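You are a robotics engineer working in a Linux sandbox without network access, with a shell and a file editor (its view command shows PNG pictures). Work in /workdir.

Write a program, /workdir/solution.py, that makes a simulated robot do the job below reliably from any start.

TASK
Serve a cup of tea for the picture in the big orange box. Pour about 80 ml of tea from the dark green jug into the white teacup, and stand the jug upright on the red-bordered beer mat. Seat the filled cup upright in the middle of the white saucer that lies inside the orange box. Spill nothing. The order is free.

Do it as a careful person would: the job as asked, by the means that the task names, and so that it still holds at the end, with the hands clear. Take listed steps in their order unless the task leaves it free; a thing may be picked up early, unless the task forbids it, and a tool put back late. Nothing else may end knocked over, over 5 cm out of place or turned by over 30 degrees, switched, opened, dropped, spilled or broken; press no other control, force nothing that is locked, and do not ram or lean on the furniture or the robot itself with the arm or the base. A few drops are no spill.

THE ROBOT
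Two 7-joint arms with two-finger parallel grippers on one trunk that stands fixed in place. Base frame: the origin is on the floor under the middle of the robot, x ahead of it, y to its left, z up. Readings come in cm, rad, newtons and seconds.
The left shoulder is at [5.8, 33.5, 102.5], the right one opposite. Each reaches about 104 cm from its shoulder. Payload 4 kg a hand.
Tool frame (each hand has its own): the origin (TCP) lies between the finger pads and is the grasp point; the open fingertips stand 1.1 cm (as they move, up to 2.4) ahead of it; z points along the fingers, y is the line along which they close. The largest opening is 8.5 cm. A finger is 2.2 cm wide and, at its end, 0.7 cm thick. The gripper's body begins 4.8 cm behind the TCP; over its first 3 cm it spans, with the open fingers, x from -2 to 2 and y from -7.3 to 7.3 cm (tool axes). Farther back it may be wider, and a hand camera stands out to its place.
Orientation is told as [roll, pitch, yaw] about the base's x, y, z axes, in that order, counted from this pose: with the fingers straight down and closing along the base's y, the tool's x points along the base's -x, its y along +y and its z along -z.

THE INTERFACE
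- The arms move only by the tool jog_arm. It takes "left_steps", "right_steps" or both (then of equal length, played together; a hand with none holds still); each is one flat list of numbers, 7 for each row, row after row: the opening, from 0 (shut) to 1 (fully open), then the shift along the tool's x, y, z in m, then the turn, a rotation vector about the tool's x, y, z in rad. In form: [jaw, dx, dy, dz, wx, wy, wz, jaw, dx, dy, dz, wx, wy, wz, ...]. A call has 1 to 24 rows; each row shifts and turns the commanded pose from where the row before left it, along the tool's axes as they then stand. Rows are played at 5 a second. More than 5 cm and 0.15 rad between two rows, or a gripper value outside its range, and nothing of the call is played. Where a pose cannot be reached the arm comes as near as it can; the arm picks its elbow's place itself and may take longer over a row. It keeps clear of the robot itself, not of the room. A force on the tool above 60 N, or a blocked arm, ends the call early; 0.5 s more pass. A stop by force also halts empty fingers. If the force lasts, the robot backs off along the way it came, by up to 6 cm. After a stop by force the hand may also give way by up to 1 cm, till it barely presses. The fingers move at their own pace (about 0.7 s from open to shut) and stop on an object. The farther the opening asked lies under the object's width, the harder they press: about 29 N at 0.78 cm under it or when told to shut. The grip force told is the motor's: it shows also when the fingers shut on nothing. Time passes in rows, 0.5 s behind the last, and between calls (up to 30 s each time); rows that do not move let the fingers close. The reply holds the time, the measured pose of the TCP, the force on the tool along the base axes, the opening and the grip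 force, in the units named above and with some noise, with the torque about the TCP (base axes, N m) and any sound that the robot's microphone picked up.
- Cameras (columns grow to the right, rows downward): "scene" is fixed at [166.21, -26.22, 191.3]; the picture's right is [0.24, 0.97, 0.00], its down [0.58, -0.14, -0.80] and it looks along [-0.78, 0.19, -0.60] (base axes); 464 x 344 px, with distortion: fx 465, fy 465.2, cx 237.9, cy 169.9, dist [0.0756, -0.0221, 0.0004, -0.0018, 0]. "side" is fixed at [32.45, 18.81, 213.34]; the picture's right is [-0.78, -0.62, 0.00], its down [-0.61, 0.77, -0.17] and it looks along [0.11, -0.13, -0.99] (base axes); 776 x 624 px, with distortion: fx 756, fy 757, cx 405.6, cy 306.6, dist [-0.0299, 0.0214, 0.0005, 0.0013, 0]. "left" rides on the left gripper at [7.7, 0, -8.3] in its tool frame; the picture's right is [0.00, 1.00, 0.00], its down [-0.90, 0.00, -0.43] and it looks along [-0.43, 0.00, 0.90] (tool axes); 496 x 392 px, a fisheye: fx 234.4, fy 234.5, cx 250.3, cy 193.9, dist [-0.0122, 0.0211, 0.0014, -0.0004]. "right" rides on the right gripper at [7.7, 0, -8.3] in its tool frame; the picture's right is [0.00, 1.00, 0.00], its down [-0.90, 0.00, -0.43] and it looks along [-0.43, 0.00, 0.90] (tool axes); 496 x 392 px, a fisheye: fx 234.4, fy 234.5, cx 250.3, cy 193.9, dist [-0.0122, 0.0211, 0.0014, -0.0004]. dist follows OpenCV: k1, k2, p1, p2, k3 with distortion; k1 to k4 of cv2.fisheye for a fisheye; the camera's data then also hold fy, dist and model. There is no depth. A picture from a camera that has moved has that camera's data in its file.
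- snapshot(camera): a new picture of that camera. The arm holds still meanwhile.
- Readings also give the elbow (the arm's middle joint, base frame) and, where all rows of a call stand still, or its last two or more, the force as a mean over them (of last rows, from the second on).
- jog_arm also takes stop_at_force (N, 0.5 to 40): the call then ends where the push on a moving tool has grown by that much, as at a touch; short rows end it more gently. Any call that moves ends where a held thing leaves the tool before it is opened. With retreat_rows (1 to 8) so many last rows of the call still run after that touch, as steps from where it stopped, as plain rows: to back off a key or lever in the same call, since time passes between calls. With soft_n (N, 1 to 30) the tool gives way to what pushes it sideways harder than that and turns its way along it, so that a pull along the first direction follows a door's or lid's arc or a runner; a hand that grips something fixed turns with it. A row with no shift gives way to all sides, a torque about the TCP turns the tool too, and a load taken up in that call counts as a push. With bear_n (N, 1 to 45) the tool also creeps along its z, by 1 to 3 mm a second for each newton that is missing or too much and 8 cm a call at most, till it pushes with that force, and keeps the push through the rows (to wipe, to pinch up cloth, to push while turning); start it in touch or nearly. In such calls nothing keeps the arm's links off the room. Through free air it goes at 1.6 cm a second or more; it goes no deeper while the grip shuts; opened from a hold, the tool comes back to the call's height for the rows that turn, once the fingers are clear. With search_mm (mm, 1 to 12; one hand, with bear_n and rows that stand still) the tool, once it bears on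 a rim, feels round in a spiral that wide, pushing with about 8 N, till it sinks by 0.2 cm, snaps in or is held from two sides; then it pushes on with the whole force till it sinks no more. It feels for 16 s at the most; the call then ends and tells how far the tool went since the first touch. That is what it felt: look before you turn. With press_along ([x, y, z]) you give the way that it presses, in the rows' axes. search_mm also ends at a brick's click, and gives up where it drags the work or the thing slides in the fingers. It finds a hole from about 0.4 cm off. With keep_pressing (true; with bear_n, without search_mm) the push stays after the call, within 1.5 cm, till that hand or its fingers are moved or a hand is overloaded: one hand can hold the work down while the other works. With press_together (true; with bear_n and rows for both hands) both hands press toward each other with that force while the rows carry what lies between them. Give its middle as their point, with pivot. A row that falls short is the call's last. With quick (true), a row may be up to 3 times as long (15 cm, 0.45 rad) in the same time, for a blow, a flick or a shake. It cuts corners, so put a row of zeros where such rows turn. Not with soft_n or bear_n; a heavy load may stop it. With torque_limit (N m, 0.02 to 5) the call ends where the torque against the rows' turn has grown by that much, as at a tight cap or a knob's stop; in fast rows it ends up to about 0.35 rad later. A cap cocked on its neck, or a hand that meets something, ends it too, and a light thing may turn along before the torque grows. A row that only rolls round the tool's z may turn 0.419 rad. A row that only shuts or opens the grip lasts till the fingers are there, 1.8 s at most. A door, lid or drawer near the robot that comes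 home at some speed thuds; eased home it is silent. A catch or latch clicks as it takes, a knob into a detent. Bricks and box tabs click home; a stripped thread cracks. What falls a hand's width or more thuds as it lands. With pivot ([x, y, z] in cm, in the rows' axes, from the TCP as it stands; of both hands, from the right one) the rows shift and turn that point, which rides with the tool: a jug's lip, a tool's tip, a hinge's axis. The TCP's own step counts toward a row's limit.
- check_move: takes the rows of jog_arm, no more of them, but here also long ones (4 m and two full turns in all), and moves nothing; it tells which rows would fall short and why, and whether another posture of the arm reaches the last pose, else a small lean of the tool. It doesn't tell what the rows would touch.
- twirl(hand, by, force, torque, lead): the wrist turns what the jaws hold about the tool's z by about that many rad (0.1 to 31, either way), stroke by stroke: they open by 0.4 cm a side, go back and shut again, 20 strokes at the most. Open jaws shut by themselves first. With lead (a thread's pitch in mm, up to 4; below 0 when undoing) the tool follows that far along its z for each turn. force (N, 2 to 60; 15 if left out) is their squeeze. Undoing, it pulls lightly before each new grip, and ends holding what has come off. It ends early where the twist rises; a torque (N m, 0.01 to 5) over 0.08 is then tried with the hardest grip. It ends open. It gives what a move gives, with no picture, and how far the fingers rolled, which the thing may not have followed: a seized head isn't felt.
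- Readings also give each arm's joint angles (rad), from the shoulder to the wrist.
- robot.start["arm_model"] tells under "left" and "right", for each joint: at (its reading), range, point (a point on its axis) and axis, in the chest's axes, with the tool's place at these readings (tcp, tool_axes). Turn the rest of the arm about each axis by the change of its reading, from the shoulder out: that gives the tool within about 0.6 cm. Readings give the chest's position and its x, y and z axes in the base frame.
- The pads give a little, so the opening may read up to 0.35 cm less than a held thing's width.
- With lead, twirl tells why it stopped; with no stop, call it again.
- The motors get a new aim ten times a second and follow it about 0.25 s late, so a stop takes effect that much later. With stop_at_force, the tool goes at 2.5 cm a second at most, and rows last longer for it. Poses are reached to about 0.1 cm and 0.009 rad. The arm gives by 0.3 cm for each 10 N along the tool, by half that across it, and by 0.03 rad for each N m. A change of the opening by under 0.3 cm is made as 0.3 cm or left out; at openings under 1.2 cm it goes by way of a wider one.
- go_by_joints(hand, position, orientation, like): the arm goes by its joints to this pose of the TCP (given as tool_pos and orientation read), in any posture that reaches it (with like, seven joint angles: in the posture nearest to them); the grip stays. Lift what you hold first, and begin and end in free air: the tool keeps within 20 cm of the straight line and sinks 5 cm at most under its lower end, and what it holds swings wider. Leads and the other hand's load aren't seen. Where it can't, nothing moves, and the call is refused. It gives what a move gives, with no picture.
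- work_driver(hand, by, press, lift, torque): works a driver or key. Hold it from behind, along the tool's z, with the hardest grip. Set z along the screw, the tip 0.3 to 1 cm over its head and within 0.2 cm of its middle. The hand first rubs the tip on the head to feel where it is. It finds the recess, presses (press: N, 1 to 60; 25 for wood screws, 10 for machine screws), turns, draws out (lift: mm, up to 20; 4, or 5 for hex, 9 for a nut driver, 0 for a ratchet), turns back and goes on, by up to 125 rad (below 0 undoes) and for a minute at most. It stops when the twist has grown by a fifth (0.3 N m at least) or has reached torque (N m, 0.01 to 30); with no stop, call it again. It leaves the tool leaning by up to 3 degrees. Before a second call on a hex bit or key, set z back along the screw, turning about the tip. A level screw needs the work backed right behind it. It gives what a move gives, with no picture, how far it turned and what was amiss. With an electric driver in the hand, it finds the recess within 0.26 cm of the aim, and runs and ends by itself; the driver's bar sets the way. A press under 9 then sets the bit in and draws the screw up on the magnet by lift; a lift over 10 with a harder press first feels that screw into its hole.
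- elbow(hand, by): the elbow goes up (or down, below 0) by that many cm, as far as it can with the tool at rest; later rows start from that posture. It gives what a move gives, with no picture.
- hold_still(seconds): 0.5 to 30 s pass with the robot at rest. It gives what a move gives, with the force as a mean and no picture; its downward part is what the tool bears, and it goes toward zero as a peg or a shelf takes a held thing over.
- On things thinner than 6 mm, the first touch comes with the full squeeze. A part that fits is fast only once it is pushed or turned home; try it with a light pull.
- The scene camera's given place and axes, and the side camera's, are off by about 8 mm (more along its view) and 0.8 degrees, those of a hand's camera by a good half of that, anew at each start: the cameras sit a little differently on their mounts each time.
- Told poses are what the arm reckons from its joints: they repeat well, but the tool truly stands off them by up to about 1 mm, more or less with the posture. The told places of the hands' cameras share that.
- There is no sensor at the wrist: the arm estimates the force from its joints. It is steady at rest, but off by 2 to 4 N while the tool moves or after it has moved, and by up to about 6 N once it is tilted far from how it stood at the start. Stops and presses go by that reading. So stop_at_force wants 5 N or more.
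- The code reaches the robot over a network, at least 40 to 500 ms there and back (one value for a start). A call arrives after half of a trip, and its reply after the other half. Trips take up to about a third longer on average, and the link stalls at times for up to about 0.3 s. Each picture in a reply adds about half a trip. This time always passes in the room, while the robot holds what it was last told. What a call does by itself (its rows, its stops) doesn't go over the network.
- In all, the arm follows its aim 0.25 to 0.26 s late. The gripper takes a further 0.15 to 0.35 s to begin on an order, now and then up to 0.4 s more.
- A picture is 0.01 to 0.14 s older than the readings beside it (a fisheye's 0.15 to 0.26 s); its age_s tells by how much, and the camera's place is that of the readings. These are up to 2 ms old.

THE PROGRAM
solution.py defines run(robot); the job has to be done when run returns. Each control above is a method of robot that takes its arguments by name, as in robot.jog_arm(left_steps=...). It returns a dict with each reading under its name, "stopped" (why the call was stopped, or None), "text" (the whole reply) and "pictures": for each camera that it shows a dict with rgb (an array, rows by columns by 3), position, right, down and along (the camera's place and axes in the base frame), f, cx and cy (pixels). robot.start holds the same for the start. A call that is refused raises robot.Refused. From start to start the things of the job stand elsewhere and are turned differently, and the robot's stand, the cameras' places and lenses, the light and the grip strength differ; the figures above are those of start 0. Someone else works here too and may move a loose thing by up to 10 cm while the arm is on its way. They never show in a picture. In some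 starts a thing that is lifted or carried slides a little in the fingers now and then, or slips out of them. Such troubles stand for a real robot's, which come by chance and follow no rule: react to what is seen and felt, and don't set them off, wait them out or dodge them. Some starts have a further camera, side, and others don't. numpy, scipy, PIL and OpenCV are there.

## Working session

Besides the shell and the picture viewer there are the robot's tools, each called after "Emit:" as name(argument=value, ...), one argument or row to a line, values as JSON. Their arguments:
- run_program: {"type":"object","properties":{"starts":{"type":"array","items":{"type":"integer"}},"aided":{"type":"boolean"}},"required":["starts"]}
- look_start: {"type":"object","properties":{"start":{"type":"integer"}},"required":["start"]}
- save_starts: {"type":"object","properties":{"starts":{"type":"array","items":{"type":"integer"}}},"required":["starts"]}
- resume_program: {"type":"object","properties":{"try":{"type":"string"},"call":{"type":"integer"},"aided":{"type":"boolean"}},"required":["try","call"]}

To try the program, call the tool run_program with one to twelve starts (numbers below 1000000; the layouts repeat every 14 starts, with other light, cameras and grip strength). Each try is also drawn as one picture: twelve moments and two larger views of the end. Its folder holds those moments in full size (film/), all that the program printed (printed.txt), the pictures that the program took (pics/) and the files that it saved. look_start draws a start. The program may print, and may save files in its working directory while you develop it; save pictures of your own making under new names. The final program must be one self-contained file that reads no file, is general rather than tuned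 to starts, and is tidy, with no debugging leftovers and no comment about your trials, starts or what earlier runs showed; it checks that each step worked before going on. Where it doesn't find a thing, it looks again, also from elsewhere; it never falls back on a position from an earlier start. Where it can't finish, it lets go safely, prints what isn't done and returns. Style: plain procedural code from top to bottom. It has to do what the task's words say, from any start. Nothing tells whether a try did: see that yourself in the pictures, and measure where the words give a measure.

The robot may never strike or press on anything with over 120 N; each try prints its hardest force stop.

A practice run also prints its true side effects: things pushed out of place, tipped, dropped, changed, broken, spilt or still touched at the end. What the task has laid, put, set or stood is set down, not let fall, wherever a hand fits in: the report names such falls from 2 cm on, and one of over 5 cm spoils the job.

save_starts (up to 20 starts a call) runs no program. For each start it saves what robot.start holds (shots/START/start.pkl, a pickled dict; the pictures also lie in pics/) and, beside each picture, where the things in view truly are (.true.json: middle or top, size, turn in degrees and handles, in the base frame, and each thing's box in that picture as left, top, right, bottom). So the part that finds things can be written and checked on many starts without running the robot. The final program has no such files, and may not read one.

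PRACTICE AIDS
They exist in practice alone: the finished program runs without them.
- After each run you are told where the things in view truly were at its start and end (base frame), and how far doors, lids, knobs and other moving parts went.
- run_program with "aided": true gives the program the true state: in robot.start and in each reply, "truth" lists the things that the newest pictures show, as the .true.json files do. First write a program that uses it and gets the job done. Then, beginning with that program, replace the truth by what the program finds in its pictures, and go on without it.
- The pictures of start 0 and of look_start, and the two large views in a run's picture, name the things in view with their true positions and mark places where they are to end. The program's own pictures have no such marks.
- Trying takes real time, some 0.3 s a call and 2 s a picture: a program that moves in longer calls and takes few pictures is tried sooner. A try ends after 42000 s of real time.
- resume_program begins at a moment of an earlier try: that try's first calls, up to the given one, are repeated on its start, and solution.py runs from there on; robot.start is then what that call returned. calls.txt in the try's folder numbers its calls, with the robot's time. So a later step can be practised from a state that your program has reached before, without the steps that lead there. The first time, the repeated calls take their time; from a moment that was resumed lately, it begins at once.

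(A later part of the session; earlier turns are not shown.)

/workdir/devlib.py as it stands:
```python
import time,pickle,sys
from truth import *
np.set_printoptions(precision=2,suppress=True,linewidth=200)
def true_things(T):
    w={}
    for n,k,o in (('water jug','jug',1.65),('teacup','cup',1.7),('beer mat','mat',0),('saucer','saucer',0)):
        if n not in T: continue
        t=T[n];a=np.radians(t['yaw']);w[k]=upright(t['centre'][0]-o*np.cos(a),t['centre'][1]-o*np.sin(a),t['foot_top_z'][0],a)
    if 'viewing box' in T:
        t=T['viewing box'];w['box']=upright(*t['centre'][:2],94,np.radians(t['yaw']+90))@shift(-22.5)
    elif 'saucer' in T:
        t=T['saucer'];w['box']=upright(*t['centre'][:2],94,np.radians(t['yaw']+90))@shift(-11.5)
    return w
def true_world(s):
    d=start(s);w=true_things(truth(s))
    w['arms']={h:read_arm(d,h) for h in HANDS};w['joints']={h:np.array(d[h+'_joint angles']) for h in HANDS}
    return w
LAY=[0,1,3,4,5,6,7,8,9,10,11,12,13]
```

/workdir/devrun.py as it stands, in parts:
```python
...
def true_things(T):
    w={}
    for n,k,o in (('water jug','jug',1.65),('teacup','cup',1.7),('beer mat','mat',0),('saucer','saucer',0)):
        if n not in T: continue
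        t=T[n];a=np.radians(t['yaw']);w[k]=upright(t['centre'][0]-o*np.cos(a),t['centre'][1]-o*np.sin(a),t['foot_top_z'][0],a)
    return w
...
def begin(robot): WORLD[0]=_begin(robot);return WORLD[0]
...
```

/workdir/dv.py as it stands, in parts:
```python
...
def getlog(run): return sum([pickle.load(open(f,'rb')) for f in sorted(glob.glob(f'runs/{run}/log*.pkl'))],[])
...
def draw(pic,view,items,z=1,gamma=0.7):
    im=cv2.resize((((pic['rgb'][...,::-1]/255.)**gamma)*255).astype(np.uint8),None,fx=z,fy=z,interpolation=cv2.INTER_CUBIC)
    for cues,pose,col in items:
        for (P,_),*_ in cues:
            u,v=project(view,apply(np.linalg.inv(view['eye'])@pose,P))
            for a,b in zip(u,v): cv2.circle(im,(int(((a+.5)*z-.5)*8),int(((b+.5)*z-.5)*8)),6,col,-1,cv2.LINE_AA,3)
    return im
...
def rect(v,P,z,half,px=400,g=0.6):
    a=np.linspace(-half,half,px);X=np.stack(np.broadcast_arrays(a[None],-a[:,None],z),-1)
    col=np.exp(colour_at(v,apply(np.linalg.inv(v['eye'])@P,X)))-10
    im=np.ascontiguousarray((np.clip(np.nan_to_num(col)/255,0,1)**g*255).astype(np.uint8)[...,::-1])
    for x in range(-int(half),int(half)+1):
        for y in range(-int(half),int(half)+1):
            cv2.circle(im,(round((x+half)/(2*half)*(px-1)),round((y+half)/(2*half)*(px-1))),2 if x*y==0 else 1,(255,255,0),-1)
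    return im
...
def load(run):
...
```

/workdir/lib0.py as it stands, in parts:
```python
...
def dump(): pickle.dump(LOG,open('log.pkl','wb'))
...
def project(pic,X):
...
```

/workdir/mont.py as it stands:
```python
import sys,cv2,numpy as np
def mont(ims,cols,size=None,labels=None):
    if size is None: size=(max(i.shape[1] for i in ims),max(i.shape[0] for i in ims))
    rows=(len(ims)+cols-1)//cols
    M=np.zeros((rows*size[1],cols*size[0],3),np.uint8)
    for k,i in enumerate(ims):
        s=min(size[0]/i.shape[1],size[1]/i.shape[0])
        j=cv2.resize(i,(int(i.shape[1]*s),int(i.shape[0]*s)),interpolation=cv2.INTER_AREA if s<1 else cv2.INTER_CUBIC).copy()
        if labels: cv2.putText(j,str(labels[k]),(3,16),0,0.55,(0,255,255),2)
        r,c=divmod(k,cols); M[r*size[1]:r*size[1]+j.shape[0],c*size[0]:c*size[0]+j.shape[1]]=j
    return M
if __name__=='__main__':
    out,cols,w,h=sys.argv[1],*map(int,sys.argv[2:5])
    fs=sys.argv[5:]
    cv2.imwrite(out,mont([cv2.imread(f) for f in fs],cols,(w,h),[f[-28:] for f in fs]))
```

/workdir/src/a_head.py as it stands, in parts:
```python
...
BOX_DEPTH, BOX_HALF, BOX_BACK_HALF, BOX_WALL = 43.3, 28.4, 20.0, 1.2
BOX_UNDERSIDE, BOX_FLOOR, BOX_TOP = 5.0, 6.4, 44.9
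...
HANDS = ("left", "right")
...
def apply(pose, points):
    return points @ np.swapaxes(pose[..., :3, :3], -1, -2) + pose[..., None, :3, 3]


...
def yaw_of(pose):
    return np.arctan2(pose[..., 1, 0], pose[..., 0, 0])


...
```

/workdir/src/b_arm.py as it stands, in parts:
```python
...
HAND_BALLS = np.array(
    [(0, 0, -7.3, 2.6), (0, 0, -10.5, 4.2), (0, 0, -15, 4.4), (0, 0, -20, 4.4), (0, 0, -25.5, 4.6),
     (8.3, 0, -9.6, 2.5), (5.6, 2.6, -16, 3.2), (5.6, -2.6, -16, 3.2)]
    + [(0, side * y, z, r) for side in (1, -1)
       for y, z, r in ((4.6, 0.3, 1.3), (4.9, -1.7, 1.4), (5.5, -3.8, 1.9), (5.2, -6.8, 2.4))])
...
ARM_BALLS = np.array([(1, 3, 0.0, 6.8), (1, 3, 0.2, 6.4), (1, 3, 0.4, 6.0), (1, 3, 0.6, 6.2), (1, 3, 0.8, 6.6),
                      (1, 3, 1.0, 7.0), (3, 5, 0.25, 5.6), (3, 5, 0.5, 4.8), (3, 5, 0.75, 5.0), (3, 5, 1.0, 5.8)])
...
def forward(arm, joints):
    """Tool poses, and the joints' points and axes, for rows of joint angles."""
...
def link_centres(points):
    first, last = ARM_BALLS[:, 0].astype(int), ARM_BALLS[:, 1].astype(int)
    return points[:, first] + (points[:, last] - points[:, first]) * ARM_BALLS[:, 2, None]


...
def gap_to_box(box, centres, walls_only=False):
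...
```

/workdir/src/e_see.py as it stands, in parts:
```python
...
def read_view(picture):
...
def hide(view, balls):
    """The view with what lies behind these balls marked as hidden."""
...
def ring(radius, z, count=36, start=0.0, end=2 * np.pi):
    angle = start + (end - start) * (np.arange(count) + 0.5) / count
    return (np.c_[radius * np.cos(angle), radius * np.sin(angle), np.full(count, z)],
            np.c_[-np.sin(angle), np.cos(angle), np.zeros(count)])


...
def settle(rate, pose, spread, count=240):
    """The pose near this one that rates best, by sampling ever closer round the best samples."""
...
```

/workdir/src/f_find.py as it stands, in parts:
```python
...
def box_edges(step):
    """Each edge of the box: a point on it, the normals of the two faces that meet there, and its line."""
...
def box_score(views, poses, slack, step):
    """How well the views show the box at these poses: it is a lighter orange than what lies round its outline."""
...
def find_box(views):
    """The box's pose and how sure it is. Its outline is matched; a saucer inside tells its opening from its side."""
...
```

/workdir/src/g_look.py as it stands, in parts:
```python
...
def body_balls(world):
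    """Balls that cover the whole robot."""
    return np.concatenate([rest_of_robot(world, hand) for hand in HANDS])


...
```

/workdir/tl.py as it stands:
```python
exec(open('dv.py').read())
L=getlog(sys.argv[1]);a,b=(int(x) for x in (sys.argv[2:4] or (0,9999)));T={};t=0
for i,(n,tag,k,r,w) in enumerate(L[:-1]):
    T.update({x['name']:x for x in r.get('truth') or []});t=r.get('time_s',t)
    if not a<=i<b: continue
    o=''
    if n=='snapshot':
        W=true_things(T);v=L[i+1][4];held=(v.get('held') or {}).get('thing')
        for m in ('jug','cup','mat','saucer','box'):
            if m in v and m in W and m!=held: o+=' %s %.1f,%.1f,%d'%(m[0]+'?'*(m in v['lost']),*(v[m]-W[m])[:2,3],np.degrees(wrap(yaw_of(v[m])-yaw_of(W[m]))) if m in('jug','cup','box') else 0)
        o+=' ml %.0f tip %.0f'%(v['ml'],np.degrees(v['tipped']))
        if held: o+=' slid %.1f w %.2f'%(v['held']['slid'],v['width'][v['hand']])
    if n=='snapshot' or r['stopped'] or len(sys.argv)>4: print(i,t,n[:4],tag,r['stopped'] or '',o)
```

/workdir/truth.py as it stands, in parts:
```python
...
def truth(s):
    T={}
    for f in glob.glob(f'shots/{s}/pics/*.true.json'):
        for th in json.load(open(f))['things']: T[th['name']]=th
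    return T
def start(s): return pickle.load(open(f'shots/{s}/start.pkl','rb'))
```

View /workdir/my/a.png

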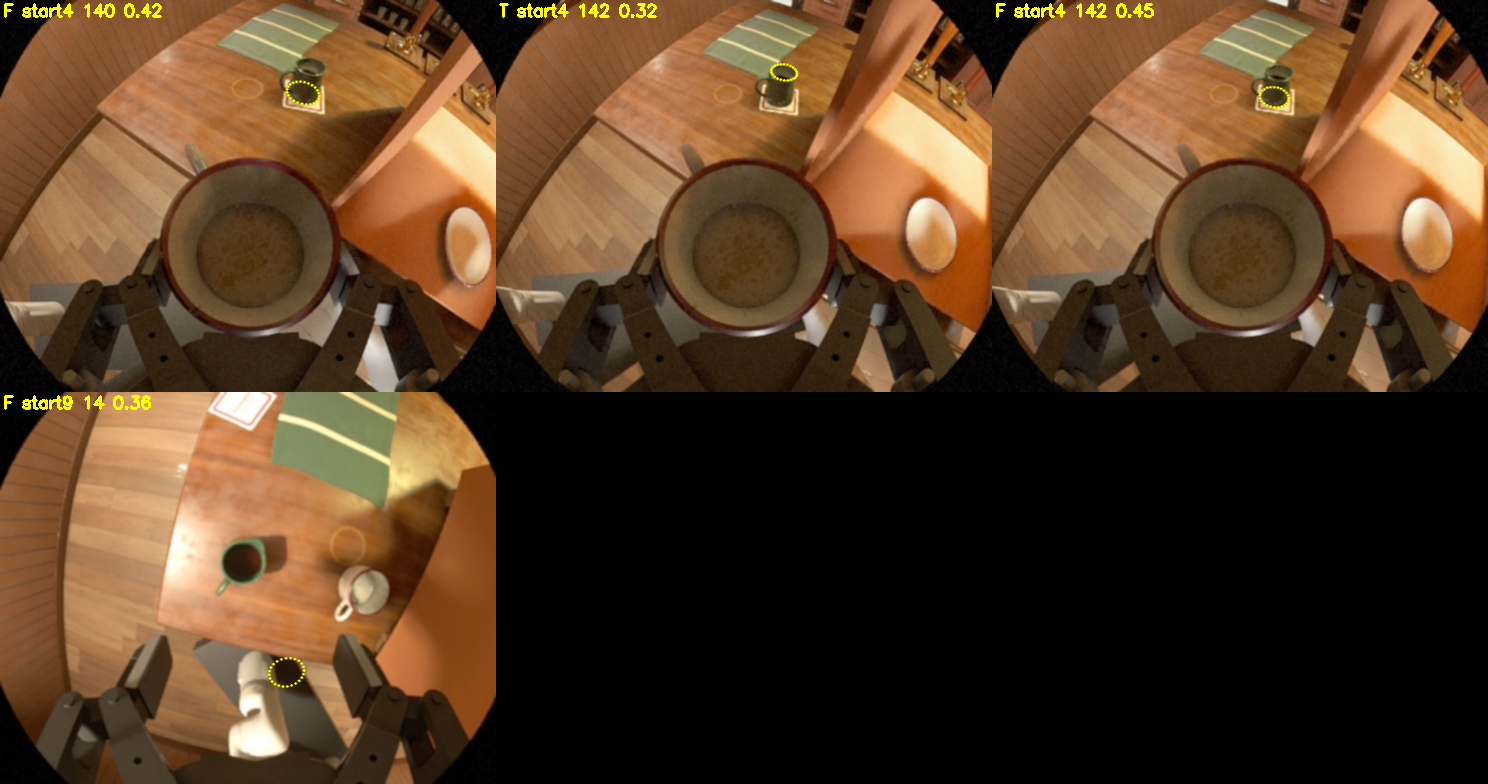

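```bash
cd /workdir && sed -n '1,4p;24,34p' runs/017_start13/calls.txt | cut -c1-260; grep -n "posture" -B1 runs/017_start13/printed.txt | head -3; python - <<'E'
import json,glob
d=json.load(open(glob.glob('shots/13/pics/*scene*.true.json')[0]))
for t in d: print({k:v for k,v in t.items() if k not in('box',)})
E
```

```text
1 5.9 s go_by_joints
2 8.3 s go_by_joints
3 10.9 s go_by_joints
4 13.3 s go_by_joints
24 61.1 s go_by_joints
25 63.4 s go_by_joints
26 66.4 s go_by_joints
27 68.2 s go_by_joints
28 68.4 s snapshot
29 85.9 s go_by_joints
30 88.4 s go_by_joints
31 91.2 s go_by_joints
32 93.7 s go_by_joints
33 96.2 s go_by_joints
34 98.7 s go_by_joints
8-The right hand is to move the jug.
9:Trouble: the right arm did not reach its posture: None
10-The right hand is to move the jug.Traceback (most recent call last):
  File "<stdin>", line 3, in <module>
AttributeError: 'str' object has no attribute 'items'
```

View /workdir/runs/017_start13/film.png

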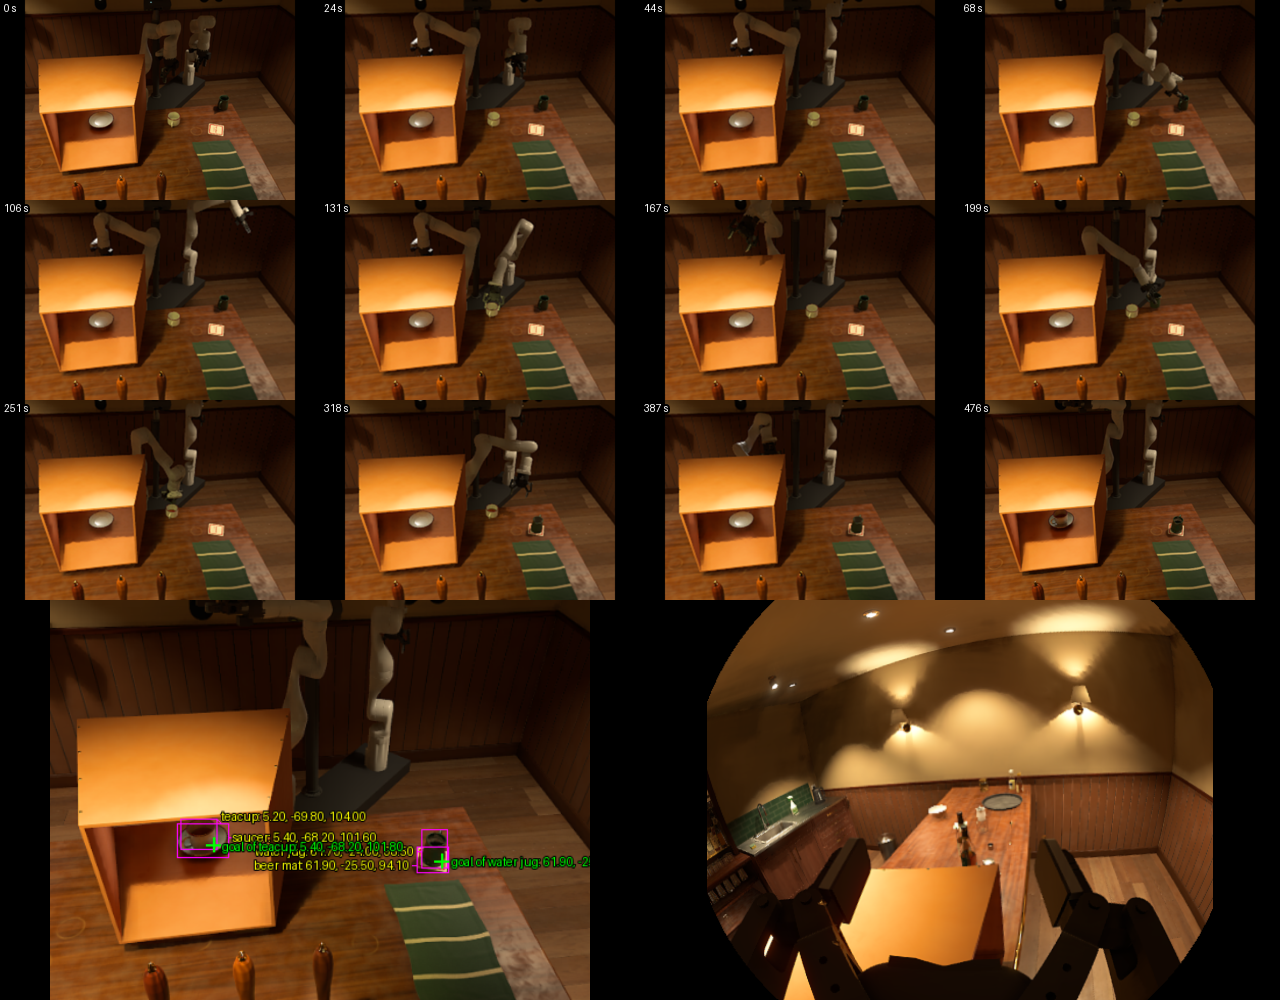

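```bash
cd /workdir && cp solution.py sol_017.py && cat > solution.py <<'E'
import pickle
def run(robot):
    r={k:v for k,v in robot.start.items() if k!='pictures'}
    print(r['text'])
    P={c:robot.snapshot(camera=c) for c in ('scene','left')}
    try: P['side']=robot.snapshot(camera='side')
    except Exception as e: print(e)
    pickle.dump((r,P),open('st.pkl','wb'))
E
```

```text
(no output)
```

Emit:
resume_program(
  try="017_start13",
  call=27,
  aided=true,
)

```text
start 13: the program ran to its end; ended at 69 s after 3 calls; force stops 0; side effects: viewing box is still touched; picture: runs/018_start13/film.png
truly, at the start (base frame, cm): water jug middle [55.2, -5.1, 98.3], turned -91.0 degrees; teacup middle [37.7, -38.2, 97.1], turned -66.0 degrees; beer mat middle [61.9, -25.5, 94.1], turned -65.0 degrees; saucer middle [5.3, -68.2, 101.6], turned -135.0 degrees
truly, at the end (base frame, cm): water jug middle [55.2, -5.1, 98.3], turned -91.0 degrees; teacup middle [37.7, -38.2, 97.1], turned -66.0 degrees; beer mat middle [61.9, -25.5, 94.1], turned -65.0 degrees; saucer middle [5.4, -68.2, 101.6], turned -135.0 degrees
time_s: 68.2
left_tool_pos: [-3.73, 54.58, 119.7]
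left_orientation: [0.002, 0.042, -1.143]
left_contact_force: [0.7, 0.1, 1.0]
left_ft_torque: [0.01, 0.27, -0.05]
left_width: 8.51
left_grasp_force: 0.0
left_joint angles: [-2.023, -0.201, -0.014, 1.55, -0.005, 1.751, 0.009]
left_elbow: [9.2, 25.21, 143.7]
right_tool_pos: [53.18, -10.01, 107.89]
right_orientation: [0.0, 0.663, -1.895]
right_contact_force: [1.8, 0.8, 0.6]
right_ft_torque: [-0.2, 0.16, 0.27]
right_width: 8.51
right_grasp_force: 0.0
right_joint angles: [0.14, 0.284, 0.033, 1.632, -0.717, 1.04, 1.454]
right_elbow: [17.8, -31.89, 142.92]
the right upper arm leant on something, up to 14 N
chest position: [-0.03, 0.03, 102.48]
chest axes: [[1.0, 0.0, 0.0002], [0.0, 1.0, -0.0004], [-0.0002, 0.0004, 1.0]]
```

```bash
cd /workdir && export OMP_NUM_THREADS=1 && cat > q6.py <<'E'
exec(open('dv.py').read())
r,P=pickle.load(open('runs/018_start13/st.pkl','rb'));w=true_world(13)
print(truth(13).keys(),truth(13).get('viewing box'))
q=np.array(r['right_joint angles']);arm=w['arms']['right'];tool,pts,ax=forward(arm,q[None]);L=link_centres(pts)[0]
print('box',w['box'][:2,3],np.degrees(yaw_of(w['box'])));print('pts',pts[0]);print('links in box frame',apply(np.linalg.inv(w['box']),L),gap_to_box(w['box'],L)-ARM_BALLS[:,3])
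d=start(13);ww=begin(type('R',(),{'start':d}));V=[hide(read_view(p),body_balls(ww)) for p in d['pictures'].values()];b,sc=find_box(V);print('found',(np.linalg.inv(w['box'])@b)[:2,3],np.degrees(yaw_of(b)-yaw_of(w['box'])),gap_to_box(b,L)-ARM_BALLS[:,3])
ims=[]
for c in P:
    p=P[c]['pictures'][c];v=read_view(p);E=[((e[3][0],0),) for e in box_edges(1.)]
    sph=np.concatenate([c_+ring(r_,0,60)[0]@v['eye'][:3,:3].T for c_,r_ in zip(L[:6],ARM_BALLS[:6,3])])
    im=draw(p,v,[(E,w['box'],(255,255,0)),([((sph,0),)],np.eye(4),(0,255,0))],3,.5)
    u,vv=project(v,apply(np.linalg.inv(v['eye']),L[3:4]));ims.append(cv2.getRectSubPix(im,(600,700),(float(u[0]*3),float(vv[0]*3+60))))
cv2.imwrite('my/a.png',np.hstack(ims))
E
python q6.py
```

```text
dict_keys(['water jug', 'teacup', 'beer mat', 'saucer']) None
box [ -2.83 -60.07] -45.0
pts [[  6.   -33.01  89.64]
 [  6.07 -33.55 102.48]
 [ 11.99 -33.35 122.67]
 [ 17.77 -31.9  142.87]
 [ 37.2  -29.2  135.82]
 [ 47.11 -28.15 132.24]
 [ 50.38 -18.35 119.05]]
links in box frame [[-12.46  25.05   8.48]
 [-11.04  26.94  16.56]
 [ -9.62  28.82  24.63]
 [ -8.2   30.71  32.71]
 [ -6.78  32.6   40.79]
 [ -5.36  34.49  48.87]
 [ -0.83  40.34  46.21]
 [  3.69  46.19  43.55]
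 [  8.22  52.04  40.89]
 [ 12.74  57.89  38.24]] [ 5.84  4.64  3.63  2.32  1.37  2.03  6.44 13.71 20.23 26.16]
found [-0.58 -2.19] -0.7145028404687847 [ 5.41  4.43  3.75  2.95  2.55  3.52  8.61 15.94 22.52 28.49]
```

View /workdir/my/a.png

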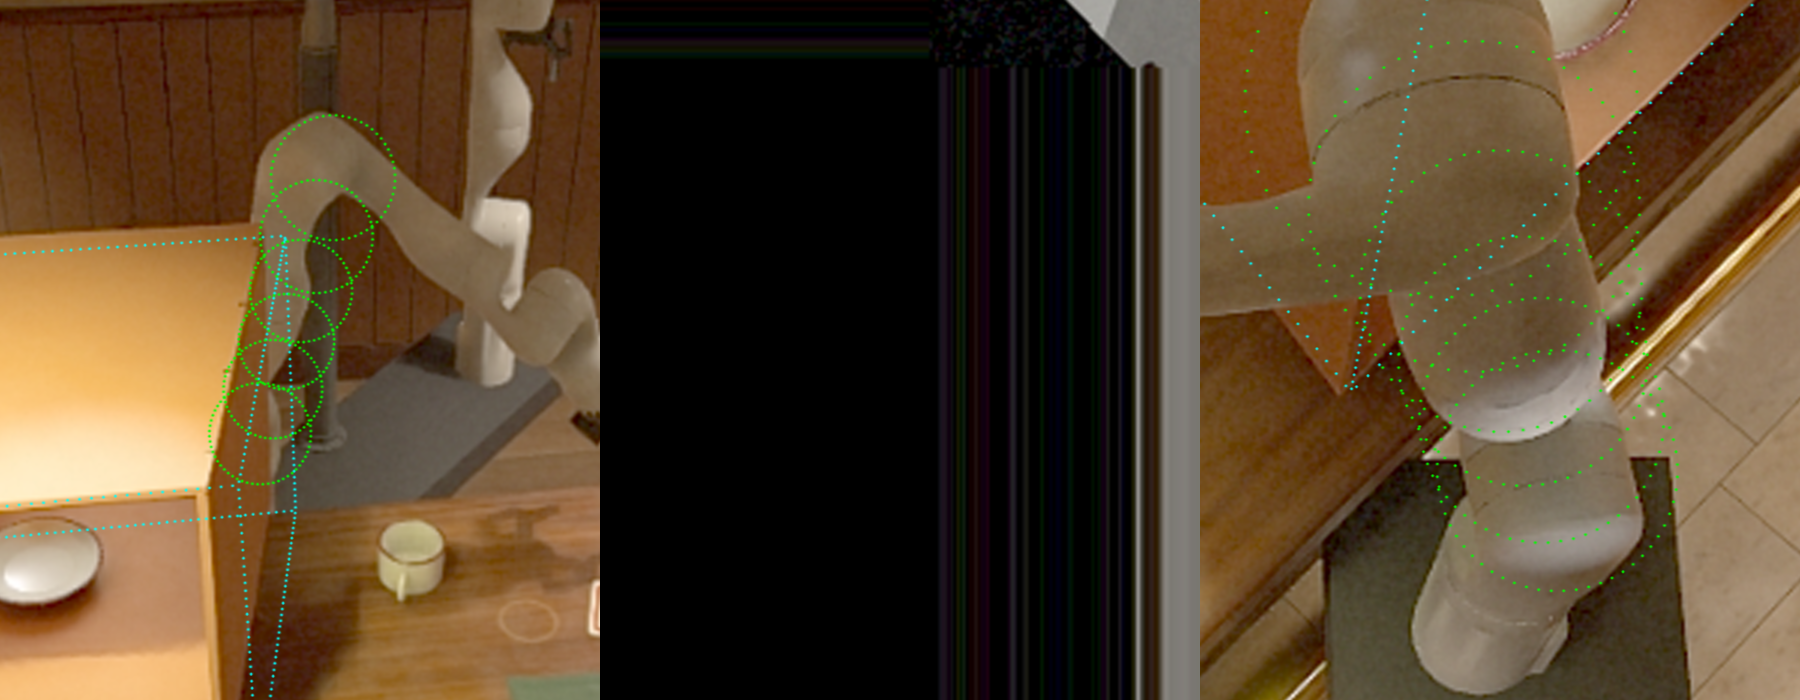

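```bash
cd /workdir && export OMP_NUM_THREADS=1 && cat > q7.py <<'E'
exec(open('dv.py').read())
r,P=pickle.load(open('runs/018_start13/st.pkl','rb'));w=true_world(13)
q=np.array(r['right_joint angles']);arm=w['arms']['right'];tool,pts,ax=forward(arm,q[None]);pts=pts[0];ax=ax[0]
print('axes',ax[[1,3,5]],'corner',apply(w['box'],np.array([[0,BOX_HALF,BOX_TOP]])))
def fr(o,y,z):
    z=z/np.linalg.norm(z);y=y-z*(y@z);y/=np.linalg.norm(y);T=np.eye(4);T[:3,:3]=np.c_[np.cross(y,z),y,z];T[:3,3]=o;return T
p=P['side']['pictures']['side'];v=read_view(p);ims=[]
for o,a in ((pts[3],ax[3]),(pts[5],ax[5]),(pts[1],ax[1])):
    ims.append(rect(v,fr(o,a,v['eye'][:3,3]-o),0,14,500,.5))
p=P['scene']['pictures']['scene'];v=read_view(p);o=(pts[1]+pts[3])/2;ims.append(rect(v,fr(o,pts[3]-pts[1],v['eye'][:3,3]-o),0,30,500,.45))
cv2.imwrite('my/a.png',np.hstack(ims))
E
python q7.py
```

```text
axes [[-0.14  0.99  0.  ]
 [-0.11  0.99 -0.01]
 [ 0.14  0.78  0.61]] corner [[ 17.25 -39.99 138.9 ]]
```

View /workdir/my/a.png

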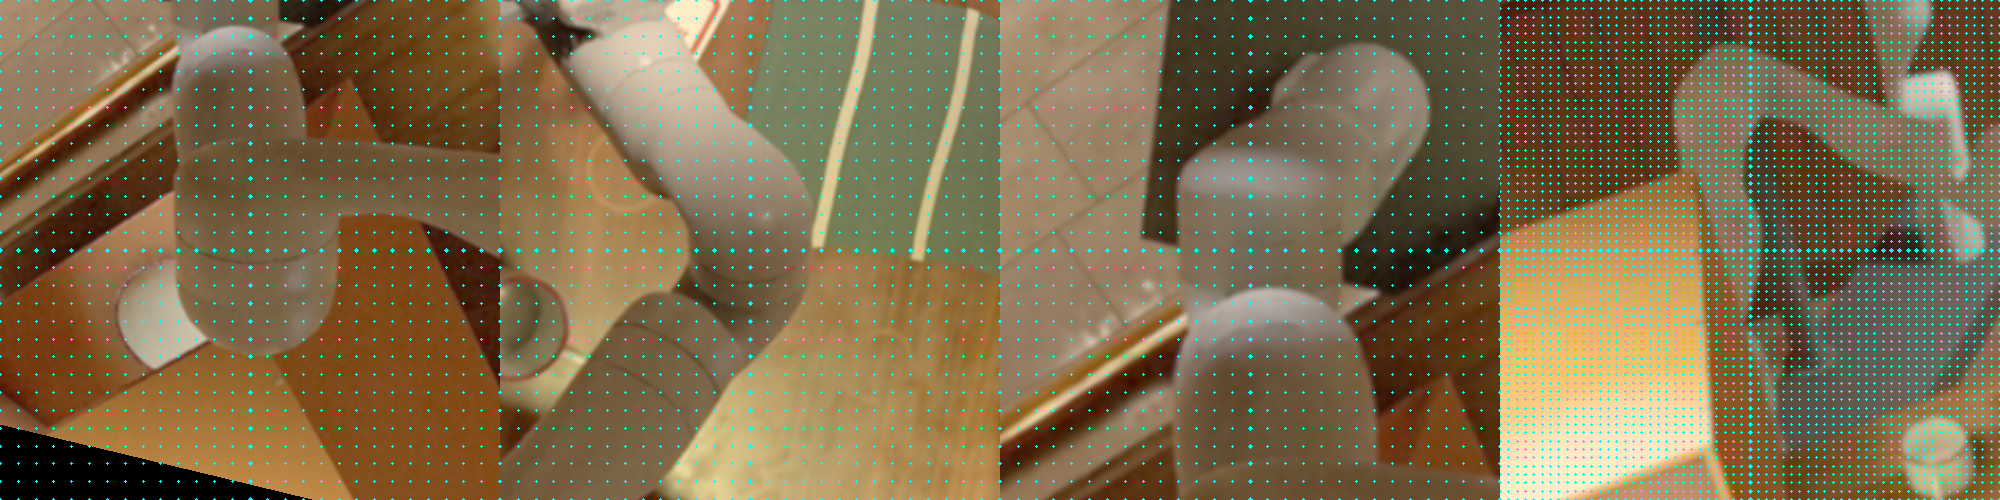

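```bash
cd /workdir && export OMP_NUM_THREADS=1 && cat > q8.py <<'E'
exec(open('dv.py').read())
C=np.array([[0,BOX_HALF,0],[0,-BOX_HALF,0]])
def fit2(V,pose):
    return settle(lambda t:sum(box_score([v],t,s,4.0)*k for v,s,k in V),pose,[1,1,0,0,0,.02],80)
for run in sys.argv[1:]:
    L=getlog(run);S=load(run);T=true_things({x['name']:x for x in L[0][3]['truth']});t=T.get('box') if 'box' in T else next(W['box'] for *_,W in S if 'box' in W)
    d=L[0][3];ww=begin(type('R',(),{'start':d}));V0={c:hide(read_view(p),body_balls(ww)) for c,p in d['pictures'].items()}
    e=lambda b:'%.1f,%.1f/%.1f'%(*apply(np.linalg.inv(t)@b,C)[0,:2],np.degrees(yaw_of(np.linalg.inv(t)@b)))
    b=S[0][4]['box'];print(run[4:],'T' if 'viewing box' in [x['name'] for x in L[0][3]['truth']] else 's','start',e(b));B={k:b for k in ('old','a','b')};H=[];out={k:[] for k in B}
    for i,tag,v,p,w,a,W in S:
        if w['held'] or len(H)>5 or tag=='pick' and a['jaw'][a['hand']]==0: continue
        w=dict(w,arms=ww['arms']);H.append(hide(v,body_balls(w)))
        B['old']=a['box']
        B['a']=fit2([(V0[c],1.5 if c in HANDS else 2.5,1) for c in V0]+[(h,.6,1) for h in H],B['a'])
        B['b']=fit2([(V0[c],1.2 if c in HANDS else 2.0,.5) for c in V0]+[(h,.4,1) for h in H],B['b'])
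        for k in B: out[k].append(e(B[k]))
    for k in B: print('    ',k,' '.join(out[k]),flush=True)
E
(python q8.py 017_start1 017_start3 017_start4 017_start6 017_start8 > /tmp/o1 & python q8.py 017_start9 017_start11 017_start19 017_start26 >/tmp/o2; wait; cat /tmp/o1 /tmp/o2)
```

```text
start1 T start 0.8,27.9/-1.1
     old 0.5,28.2/-1.1 0.4,28.1/-1.0 0.4,28.1/-1.0 0.4,28.1/-1.0 0.3,28.1/-1.0 0.3,28.1/-1.0
     a 0.9,26.4/0.5 1.1,26.3/-0.3 1.0,26.3/-0.3 1.0,26.3/-0.3 1.0,26.2/-0.5 1.0,26.2/-0.6
     b 1.0,26.9/0.4 0.7,26.9/-0.9 1.0,26.9/-1.2 1.0,26.9/-1.2 1.0,26.9/-1.2 -2.3,24.7/3.7
start3 s start 0.2,29.0/0.2
     old 0.2,28.5/0.3 0.3,28.5/0.3 0.3,28.5/0.3 0.3,28.5/0.3 0.1,28.4/0.6
     a 0.4,28.3/0.2 0.4,28.3/0.2 0.3,28.3/0.4 0.3,28.2/0.4 0.1,28.3/0.5
     b 0.2,28.2/0.2 0.2,28.2/0.2 0.2,28.2/0.2 0.2,28.3/0.2 0.2,28.4/0.2
start4 T start 1.2,28.1/0.9
     old 2.3,28.4/-0.5 0.1,28.1/1.0 0.1,28.1/1.0 0.1,28.1/1.0 0.1,28.1/1.0 0.1,28.1/1.0
     a 0.0,27.9/0.6 -0.2,28.1/0.4 -0.2,28.1/0.3 -0.2,28.1/0.4 -0.2,28.1/0.4 -0.2,28.2/0.4
     b 0.1,27.9/0.8 -0.1,28.0/0.4 -0.1,28.1/0.2 -0.1,28.0/0.4 -0.1,28.0/0.4 -0.1,28.0/0.4
start6 s start -0.3,28.3/0.8
     old -0.5,28.0/0.8 -0.4,28.1/0.7 -0.4,28.1/0.7 -0.4,28.1/0.7 -0.4,28.1/0.7 -0.4,28.1/0.7
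     a -0.9,28.6/-0.2 -0.4,28.4/1.1 -0.3,28.5/1.0 -0.3,28.1/1.0 -0.3,28.3/0.9 -0.3,28.1/1.0
     b -0.4,28.0/1.8 -0.1,28.4/0.6 -0.1,28.4/0.6 -0.1,28.3/0.5 -0.1,28.3/0.5 -0.1,28.3/0.5
start8 T start -0.1,28.3/2.3
     old 0.6,28.4/0.2 0.7,28.4/0.1 0.7,28.4/-0.4 0.7,28.4/-0.2 0.7,28.4/-0.2 0.7,28.4/-0.2
     a 0.3,28.1/-0.4 1.0,29.2/-2.8 1.0,29.2/-2.8 1.0,29.2/-2.8 0.4,28.6/-1.3 0.4,28.5/-1.2
     b 0.2,28.4/-0.9 0.1,28.4/-0.9 0.1,28.6/-0.9 0.1,28.6/-1.0 0.2,28.6/-1.0 0.2,28.6/-1.0
start9 T start 0.4,29.8/-0.9
     old 0.5,29.5/-0.5 0.4,29.4/-0.6 0.4,29.3/-0.6 1.2,29.3/-1.5 1.2,29.3/-1.5 1.2,29.3/-1.5
     a 0.7,28.5/-1.2 0.3,28.6/-1.0 0.2,28.6/-0.9 0.7,28.6/-1.0 0.7,28.6/-1.1 0.7,28.5/-1.0
     b 1.0,28.7/-1.1 0.4,28.7/-0.8 0.4,28.7/-1.1 0.6,28.7/-0.9 0.5,28.6/-0.8 0.5,28.5/-0.8
start11 T start -0.6,27.8/1.8
     old -0.7,28.5/1.6 -0.8,28.5/1.6 -0.8,28.5/1.6 -0.8,28.5/1.6 -0.8,28.5/1.6 -0.8,28.5/1.6
     a 0.3,28.0/-0.0 0.3,28.1/-0.2 0.3,28.1/-0.2 0.2,28.1/-0.1 0.2,28.1/-0.1 0.3,28.1/-0.2
     b -0.3,27.7/1.3 -0.1,28.3/0.1 -0.1,28.2/0.1 -0.0,28.2/0.1 -0.0,28.1/-0.0 0.1,28.1/-0.2
start19 T start 0.6,28.4/0.6
     old 1.1,28.6/-1.8 0.7,28.4/-1.4 0.7,28.4/-1.4 0.7,28.4/-1.4 0.7,28.4/-1.3 0.7,28.4/-1.3
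     a 1.6,27.8/-0.2 0.5,28.3/-0.7 0.5,28.3/-0.7 0.5,28.3/-0.7 0.4,28.3/-0.7 0.3,28.3/-0.6
     b 2.3,28.0/-1.0 0.3,28.3/-0.8 0.3,28.3/-0.8 0.3,28.3/-0.7 0.3,28.3/-0.7 0.1,28.3/-0.3
start26 T start 0.5,28.1/-0.0
     old 0.4,28.1/-0.0 0.3,28.1/0.5 0.3,28.1/0.5 0.3,28.1/0.5 0.3,28.1/0.5 0.3,28.1/0.5
     a 0.2,27.5/1.8 0.0,27.4/0.6 -0.0,27.4/0.7 0.0,27.4/0.6 -0.2,27.4/0.8 -0.2,27.4/0.8
     b 0.2,28.0/-0.5 -0.1,27.6/0.6 -0.1,27.6/0.6 -0.1,27.6/0.5 -0.1,27.6/0.6 -0.1,27.6/0.5
```

```bash
cd /workdir && export OMP_NUM_THREADS=1 && cat > q9.py <<'E'
exec(open('dv.py').read())
for run in sys.argv[1:]:
    L=getlog(run);T={};t=0;o=[]
    for i,(n,tag,k,r,w) in enumerate(L[:-1]):
        t=r.get('time_s',t)
        for x in r.get('truth') or []:
            p=np.r_[x['centre'][:2],x['yaw']];nm=x['name']
            held={'jug':'water jug','cup':'teacup'}.get(((w or {}).get('held') or {}).get('thing'))
            if nm in T and nm!=held and T[nm][2]!=nm and np.abs(p-T[nm][0])[:2].max()>.3: o.append('%s %s calls %d-%d t=%.0f %s'%(nm,(p-T[nm][0]).round(1),T[nm][1],i,t,tag))
            T[nm]=(p,i,held)
    print(run,[x for x in o])
E
python q9.py 017_start1 017_start3 017_start4 017_start6 017_start8 017_start9 017_start11 017_start19 017_start26 016_start4 016_start5 016_start7 | cut -c1-600; python tl.py 017_start1 0 27 all | cut -c1-100
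```

```text
0 0.0 star   
1 6.7 go_b survey/look_at/take_turn/park/travel/swing  
2 9.6 go_b survey/look_at/take_turn/park/travel/swing  
3 12.4 go_b survey/look_at/take_turn/park/travel/swing  
4 14.8 go_b survey/look_at/take_turn/park/travel/swing  
5 17.0 go_b survey/look_at/take_turn/park/travel/swing  
6 19.3 go_b survey/look_at/take_turn/park/travel/swing  
7 21.5 go_b survey/look_at/take_turn/park/travel/swing  
8 24.4 go_b survey/look_at/travel/swing  
9 27.4 go_b survey/look_at/travel/swing  
10 30.3 go_b survey/look_at/travel/swing  
11 30.3 snap survey/look_at   j 0.6,-0.1,0 c 0.0,0.0,3 m 0.1,-0.0,0 b -0.1,-0.2,-1 ml 0 tip 0
12 34.9 go_b survey/look_at/take_turn/park/travel/swing  
13 37.3 go_b survey/look_at/take_turn/park/travel/swing  
14 40.8 go_b survey/look_at/take_turn/park/travel/swing  
15 43.1 go_b survey/look_at/take_turn/park/travel/swing  
16 45.4 go_b survey/look_at/take_turn/park/travel/swing  
17 47.5 go_b survey/look_at/travel/swing  
18 49.4 go_b survey/look_at/travel/swing  
19 51.9 go_b survey/look_at/travel/swing  
20 54.4 go_b survey/look_at/travel/swing  
21 56.9 go_b survey/look_at/travel/swing  
22 59.2 go_b survey/look_at/travel/swing  
23 61.6 go_b survey/look_at/travel/swing  
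24 64.0 go_b survey/look_at/travel/swing  
25 64.0 snap survey/look_at   j 0.6,-0.1,0 c 0.0,0.0,3 m 0.1,-0.0,0 s -0.3,0.3,0 b 0.4,3.2,-4 ml 0 t
26 69.1 go_b take_turn/park/travel/swing  Traceback (most recent call last):
  File "/workdir/q9.py", line 7, in <module>
    p=np.r_[x['centre'][:2],x['yaw']];nm=x['name']
                            ~^^^^^^^
KeyError: 'yaw'
```

View /workdir/runs/017_start1/film.png

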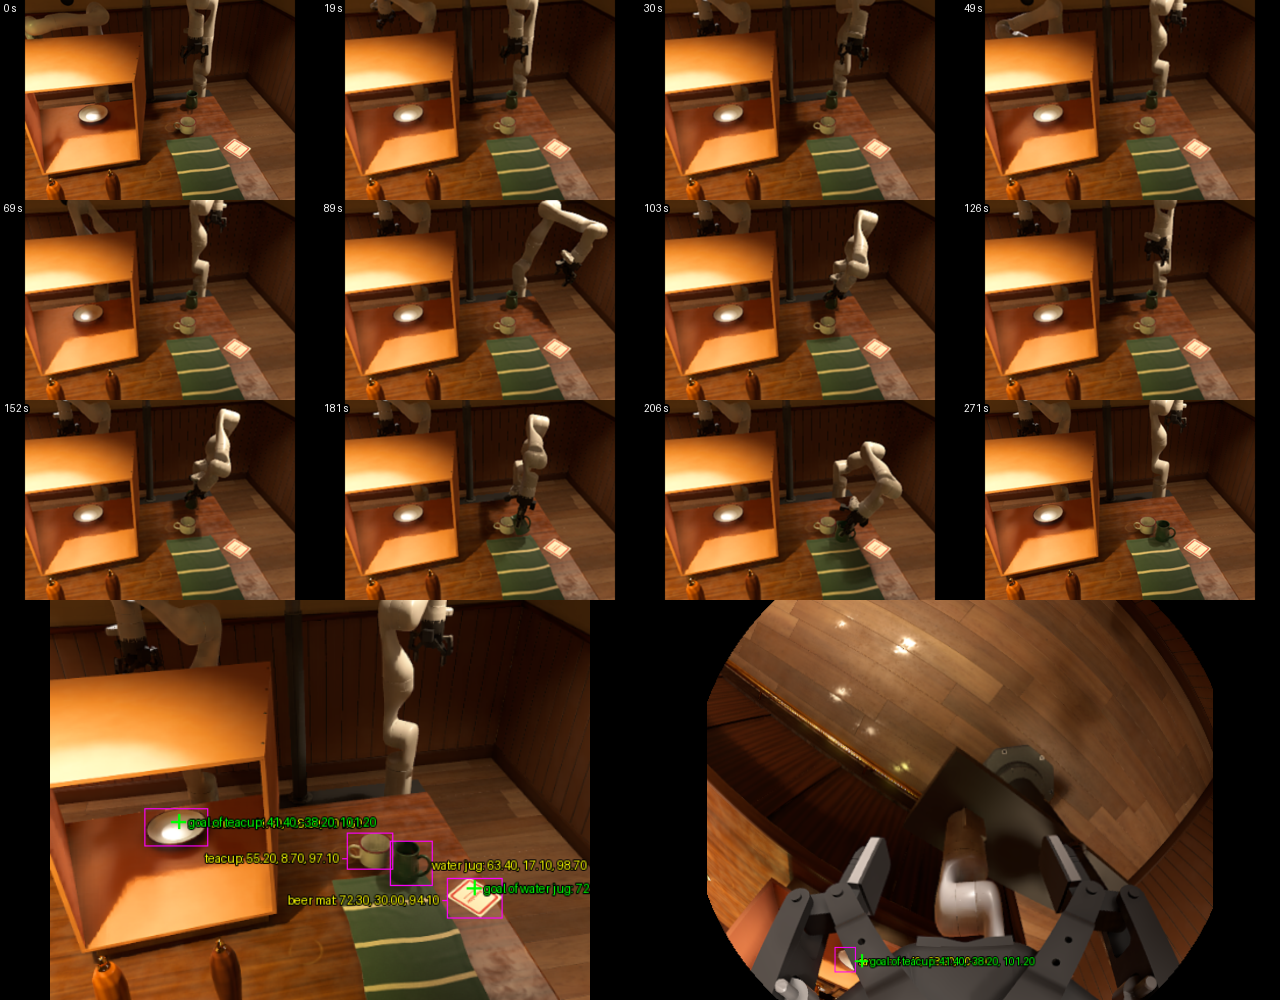

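```bash
cd /workdir && export OMP_NUM_THREADS=1 && sed -i "s/x\['yaw'\]\];nm/x.get('yaw',0)];nm/" q9.py && python q9.py 017_start1 017_start3 017_start4 017_start6 017_start8 017_start9 017_start11 017_start19 017_start26 016_start4 016_start5 016_start7 | cut -c1-500; cat > q10.py <<'E'
exec(open('dv.py').read())
L=getlog('017_start1');w=true_world(1);q=dict(w['joints'])
for i,(n,tag,k,r,ww) in enumerate(L[1:11],1):
    h=k['hand'];b=np.array(r[h+'_joint angles']);J=q[h]+(b-q[h])*np.linspace(0,1,20)[:,None];q[h]=b
    tool,pts,_=forward(w['arms'][h],J)
    print(i,r['time_s'],h,b,'links %.1f hand %.1f'%((gap_to_box(w['box'],link_centres(pts))-ARM_BALLS[:,3]).min(),(gap_to_box(w['box'],apply(tool,HAND_BALLS[:,:3]))-HAND_BALLS[:,3]).min()),r[h+'_contact_force'],[(x['name'],x['centre']) for x in r.get('truth') or [] if 'box' in x['name'] or 'sauc' in x['name']],[l for l in r['text'].split('\n') if not l.startswith(('left_','right_','chest','time'))])
E
python q10.py
```

```text
017_start1 ['saucer [-0.6 -2.5  3. ] calls 0-1 t=7 survey/look_at/take_turn/park/travel/swing', 'viewing box [-0.6 -1.9  4. ] calls 0-22 t=59 survey/look_at/travel/swing']
017_start3 []
017_start4 []
017_start6 []
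017_start8 []
017_start9 []
017_start11 []
017_start19 []
017_start26 []
016_start4 []
016_start5 []
016_start7 []
1 6.7 right [ 0.08 -0.12  1.8   1.22  2.66 -1.18  0.7 ] links -0.2 hand -1.9 [-0.1, 1.2, -2.0] [('saucer', [41.4, -38.2, 101.6])] []
2 9.6 right [-0.49 -0.12  1.37  1.24  2.   -0.61  0.73] links 17.9 hand 22.0 [0.3, 1.2, -4.3] [('saucer', [41.4, -38.2, 101.6])] []
3 12.4 right [-1.04 -0.12  0.97  1.25  1.34 -0.05  0.75] links 18.2 hand 31.2 [-0.6, 1.9, -2.1] [('saucer', [41.4, -38.2, 101.6])] []
4 14.8 right [-1.36 -0.2   0.77  1.42  0.99  0.4   0.47] links 18.4 hand 42.0 [-1.1, 1.0, -1.9] [('saucer', [41.4, -38.2, 101.6])] []
5 17.0 right [-1.67 -0.29  0.57  1.6   0.68  0.86  0.15] links 17.3 hand 43.2 [-2.0, 0.1, 0.4] [('saucer', [41.4, -38.2, 101.6])] []
6 19.3 right [-2.11 -0.24  0.28  1.57  0.33  1.3   0.09] links 13.4 hand 40.6 [-0.6, 0.7, 0.2] [('saucer', [41.4, -38.2, 101.6])] []
7 21.5 right [-2.41 -0.2   0.06  1.55  0.02  1.75 -0.03] links 12.2 hand 38.2 [-0.3, 0.5, -0.6] [('saucer', [41.4, -38.2, 101.6])] []
8 24.4 left [ 0.66  0.03  0.3   1.26 -0.05  1.8   1.96] links 23.8 hand 18.9 [0.3, 2.9, 1.0] [('saucer', [41.4, -38.2, 101.6])] []
9 27.4 left [ 0.58  0.07  0.37  1.18 -0.11  1.78  1.27] links 27.2 hand 18.8 [0.7, -0.3, 1.5] [('saucer', [41.4, -38.2, 101.6])] []
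10 30.3 left [ 0.52  0.12  0.46  1.1  -0.18  1.77  0.58] links 30.9 hand 20.8 [1.7, 1.2, 0.7] [('saucer', [41.4, -38.2, 101.6])] []
```

```bash
cd /workdir && export OMP_NUM_THREADS=1 && cat >> q10.py <<'E'
q0=w['joints']['right'];k=L[1][2];b=np.array(L[1][3]['right_joint angles']);print(q0,np.array(k['like']),b)
for bb in (np.array(k['like']),b):
    J=q0+(bb-q0)*np.linspace(0,1,11)[:,None];tool,pts,_=forward(w['arms']['right'],J)
    print('links',(gap_to_box(w['box'],link_centres(pts))-ARM_BALLS[:,3]).min(1),'\nhand',(gap_to_box(w['box'],apply(tool,HAND_BALLS[:,:3]))-HAND_BALLS[:,3]).min(1));print(apply(np.linalg.inv(w['box']),tool[:,:3,3]).T)
print(L[0][3]['text'][:900]);print(L[1][3]['text'][-700:])
E
python q10.py | tail -n +11
```

```text
[ 0.72  0.21  1.85  1.61  2.94 -1.59  1.13] [ 0.06 -0.1   1.82  1.24  2.62 -1.18  0.73] [ 0.08 -0.12  1.8   1.22  2.66 -1.18  0.7 ]
links [-0.18  2.1   4.69  7.52 10.55 13.76 16.18 17.37 17.88 17.91 17.95] 
hand [-1.91  0.02  0.26  0.82  1.36  3.45  6.78 10.3  14.03 17.89 21.86]
[[ -2.7   -2.47  -2.65  -3.28  -4.39  -6.    -8.12 -10.76 -13.9  -17.52 -21.6 ]
 [-20.38 -23.67 -27.04 -30.44 -33.81 -37.1  -40.23 -43.14 -45.73 -47.95 -49.7 ]
 [ 18.89  20.2   21.74  23.52  25.52  27.73  30.15  32.74  35.5   38.4   41.41]]
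links [-0.18  2.11  4.69  7.52 10.56 13.77 16.62 17.79 17.87 17.91 17.94] 
hand [-1.91  0.    0.27  0.85  1.43  3.56  6.88 10.4  14.14 18.01 22.  ]
[[ -2.7   -2.5   -2.7   -3.35  -4.48  -6.1   -8.22 -10.86 -14.   -17.62 -21.7 ]
 [-20.38 -23.7  -27.1  -30.51 -33.9  -37.19 -40.32 -43.22 -45.81 -48.03 -49.79]
 [ 18.89  20.23  21.79  23.59  25.61  27.83  30.26  32.86  35.63  38.53  41.54]]
time_s: 0.0
left_tool_pos: [32.55, 18.83, 121.25]
left_orientation: [0.002, 0.002, 0.0]
left_contact_force: [0.0, 0.0, 0.0]
left_ft_torque: [0.0, 0.0, 0.0]
left_width: 8.51
left_grasp_force: 0.0
left_joint angles: [0.738, -0.016, 0.246, 1.339, 0.005, 1.819, 2.651]
left_elbow: [5.99, 33.7, 144.6]
right_tool_pos: [27.84, -56.02, 112.9]
right_orientation: [0.0, 0.0, 0.0]
right_contact_force: [0.0, 0.0, 0.0]
right_ft_torque: [0.0, 0.0, 0.0]
right_width: 8.51
right_grasp_force: 0.1
right_joint angles: [0.716, 0.211, 1.847, 1.613, 2.939, -1.587, 1.133]
right_elbow: [13.99, -27.9, 143.49]
chest position: [-0.02, -0.02, 102.46]
chest axes: [[1.0, 0.0, 0.0], [0.0, 1.0, 0.0], [0.0, 0.0, 1.0]]
ft_tool_pos: [32.55, 18.82, 121.25]
left_orientation: [0.002, 0.002, 0.0]
left_contact_force: [1.7, 1.7, -1.4]
left_ft_torque: [-0.2, 0.32, 0.13]
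left_width: 8.51
left_grasp_force: 0.0
left_joint angles: [0.738, -0.014, 0.246, 1.339, 0.005, 1.819, 2.651]
left_elbow: [5.99, 33.7, 144.6]
right_tool_pos: [8.87, -85.45, 135.5]
right_orientation: [0.052, -0.922, -1.115]
right_contact_force: [-0.1, 1.2, -2.0]
right_ft_torque: [-0.39, 0.0, -0.15]
right_width: 8.51
right_grasp_force: 0.1
right_joint angles: [0.077, -0.117, 1.805, 1.223, 2.66, -1.178, 0.702]
right_elbow: [1.81, -34.7, 144.27]
chest position: [-0.02, -0.02, 102.46]
chest axes: [[1.0, -0.0001, 0.0], [0.0001, 1.0, 0.0], [0.0, 0.0, 1.0]]
```

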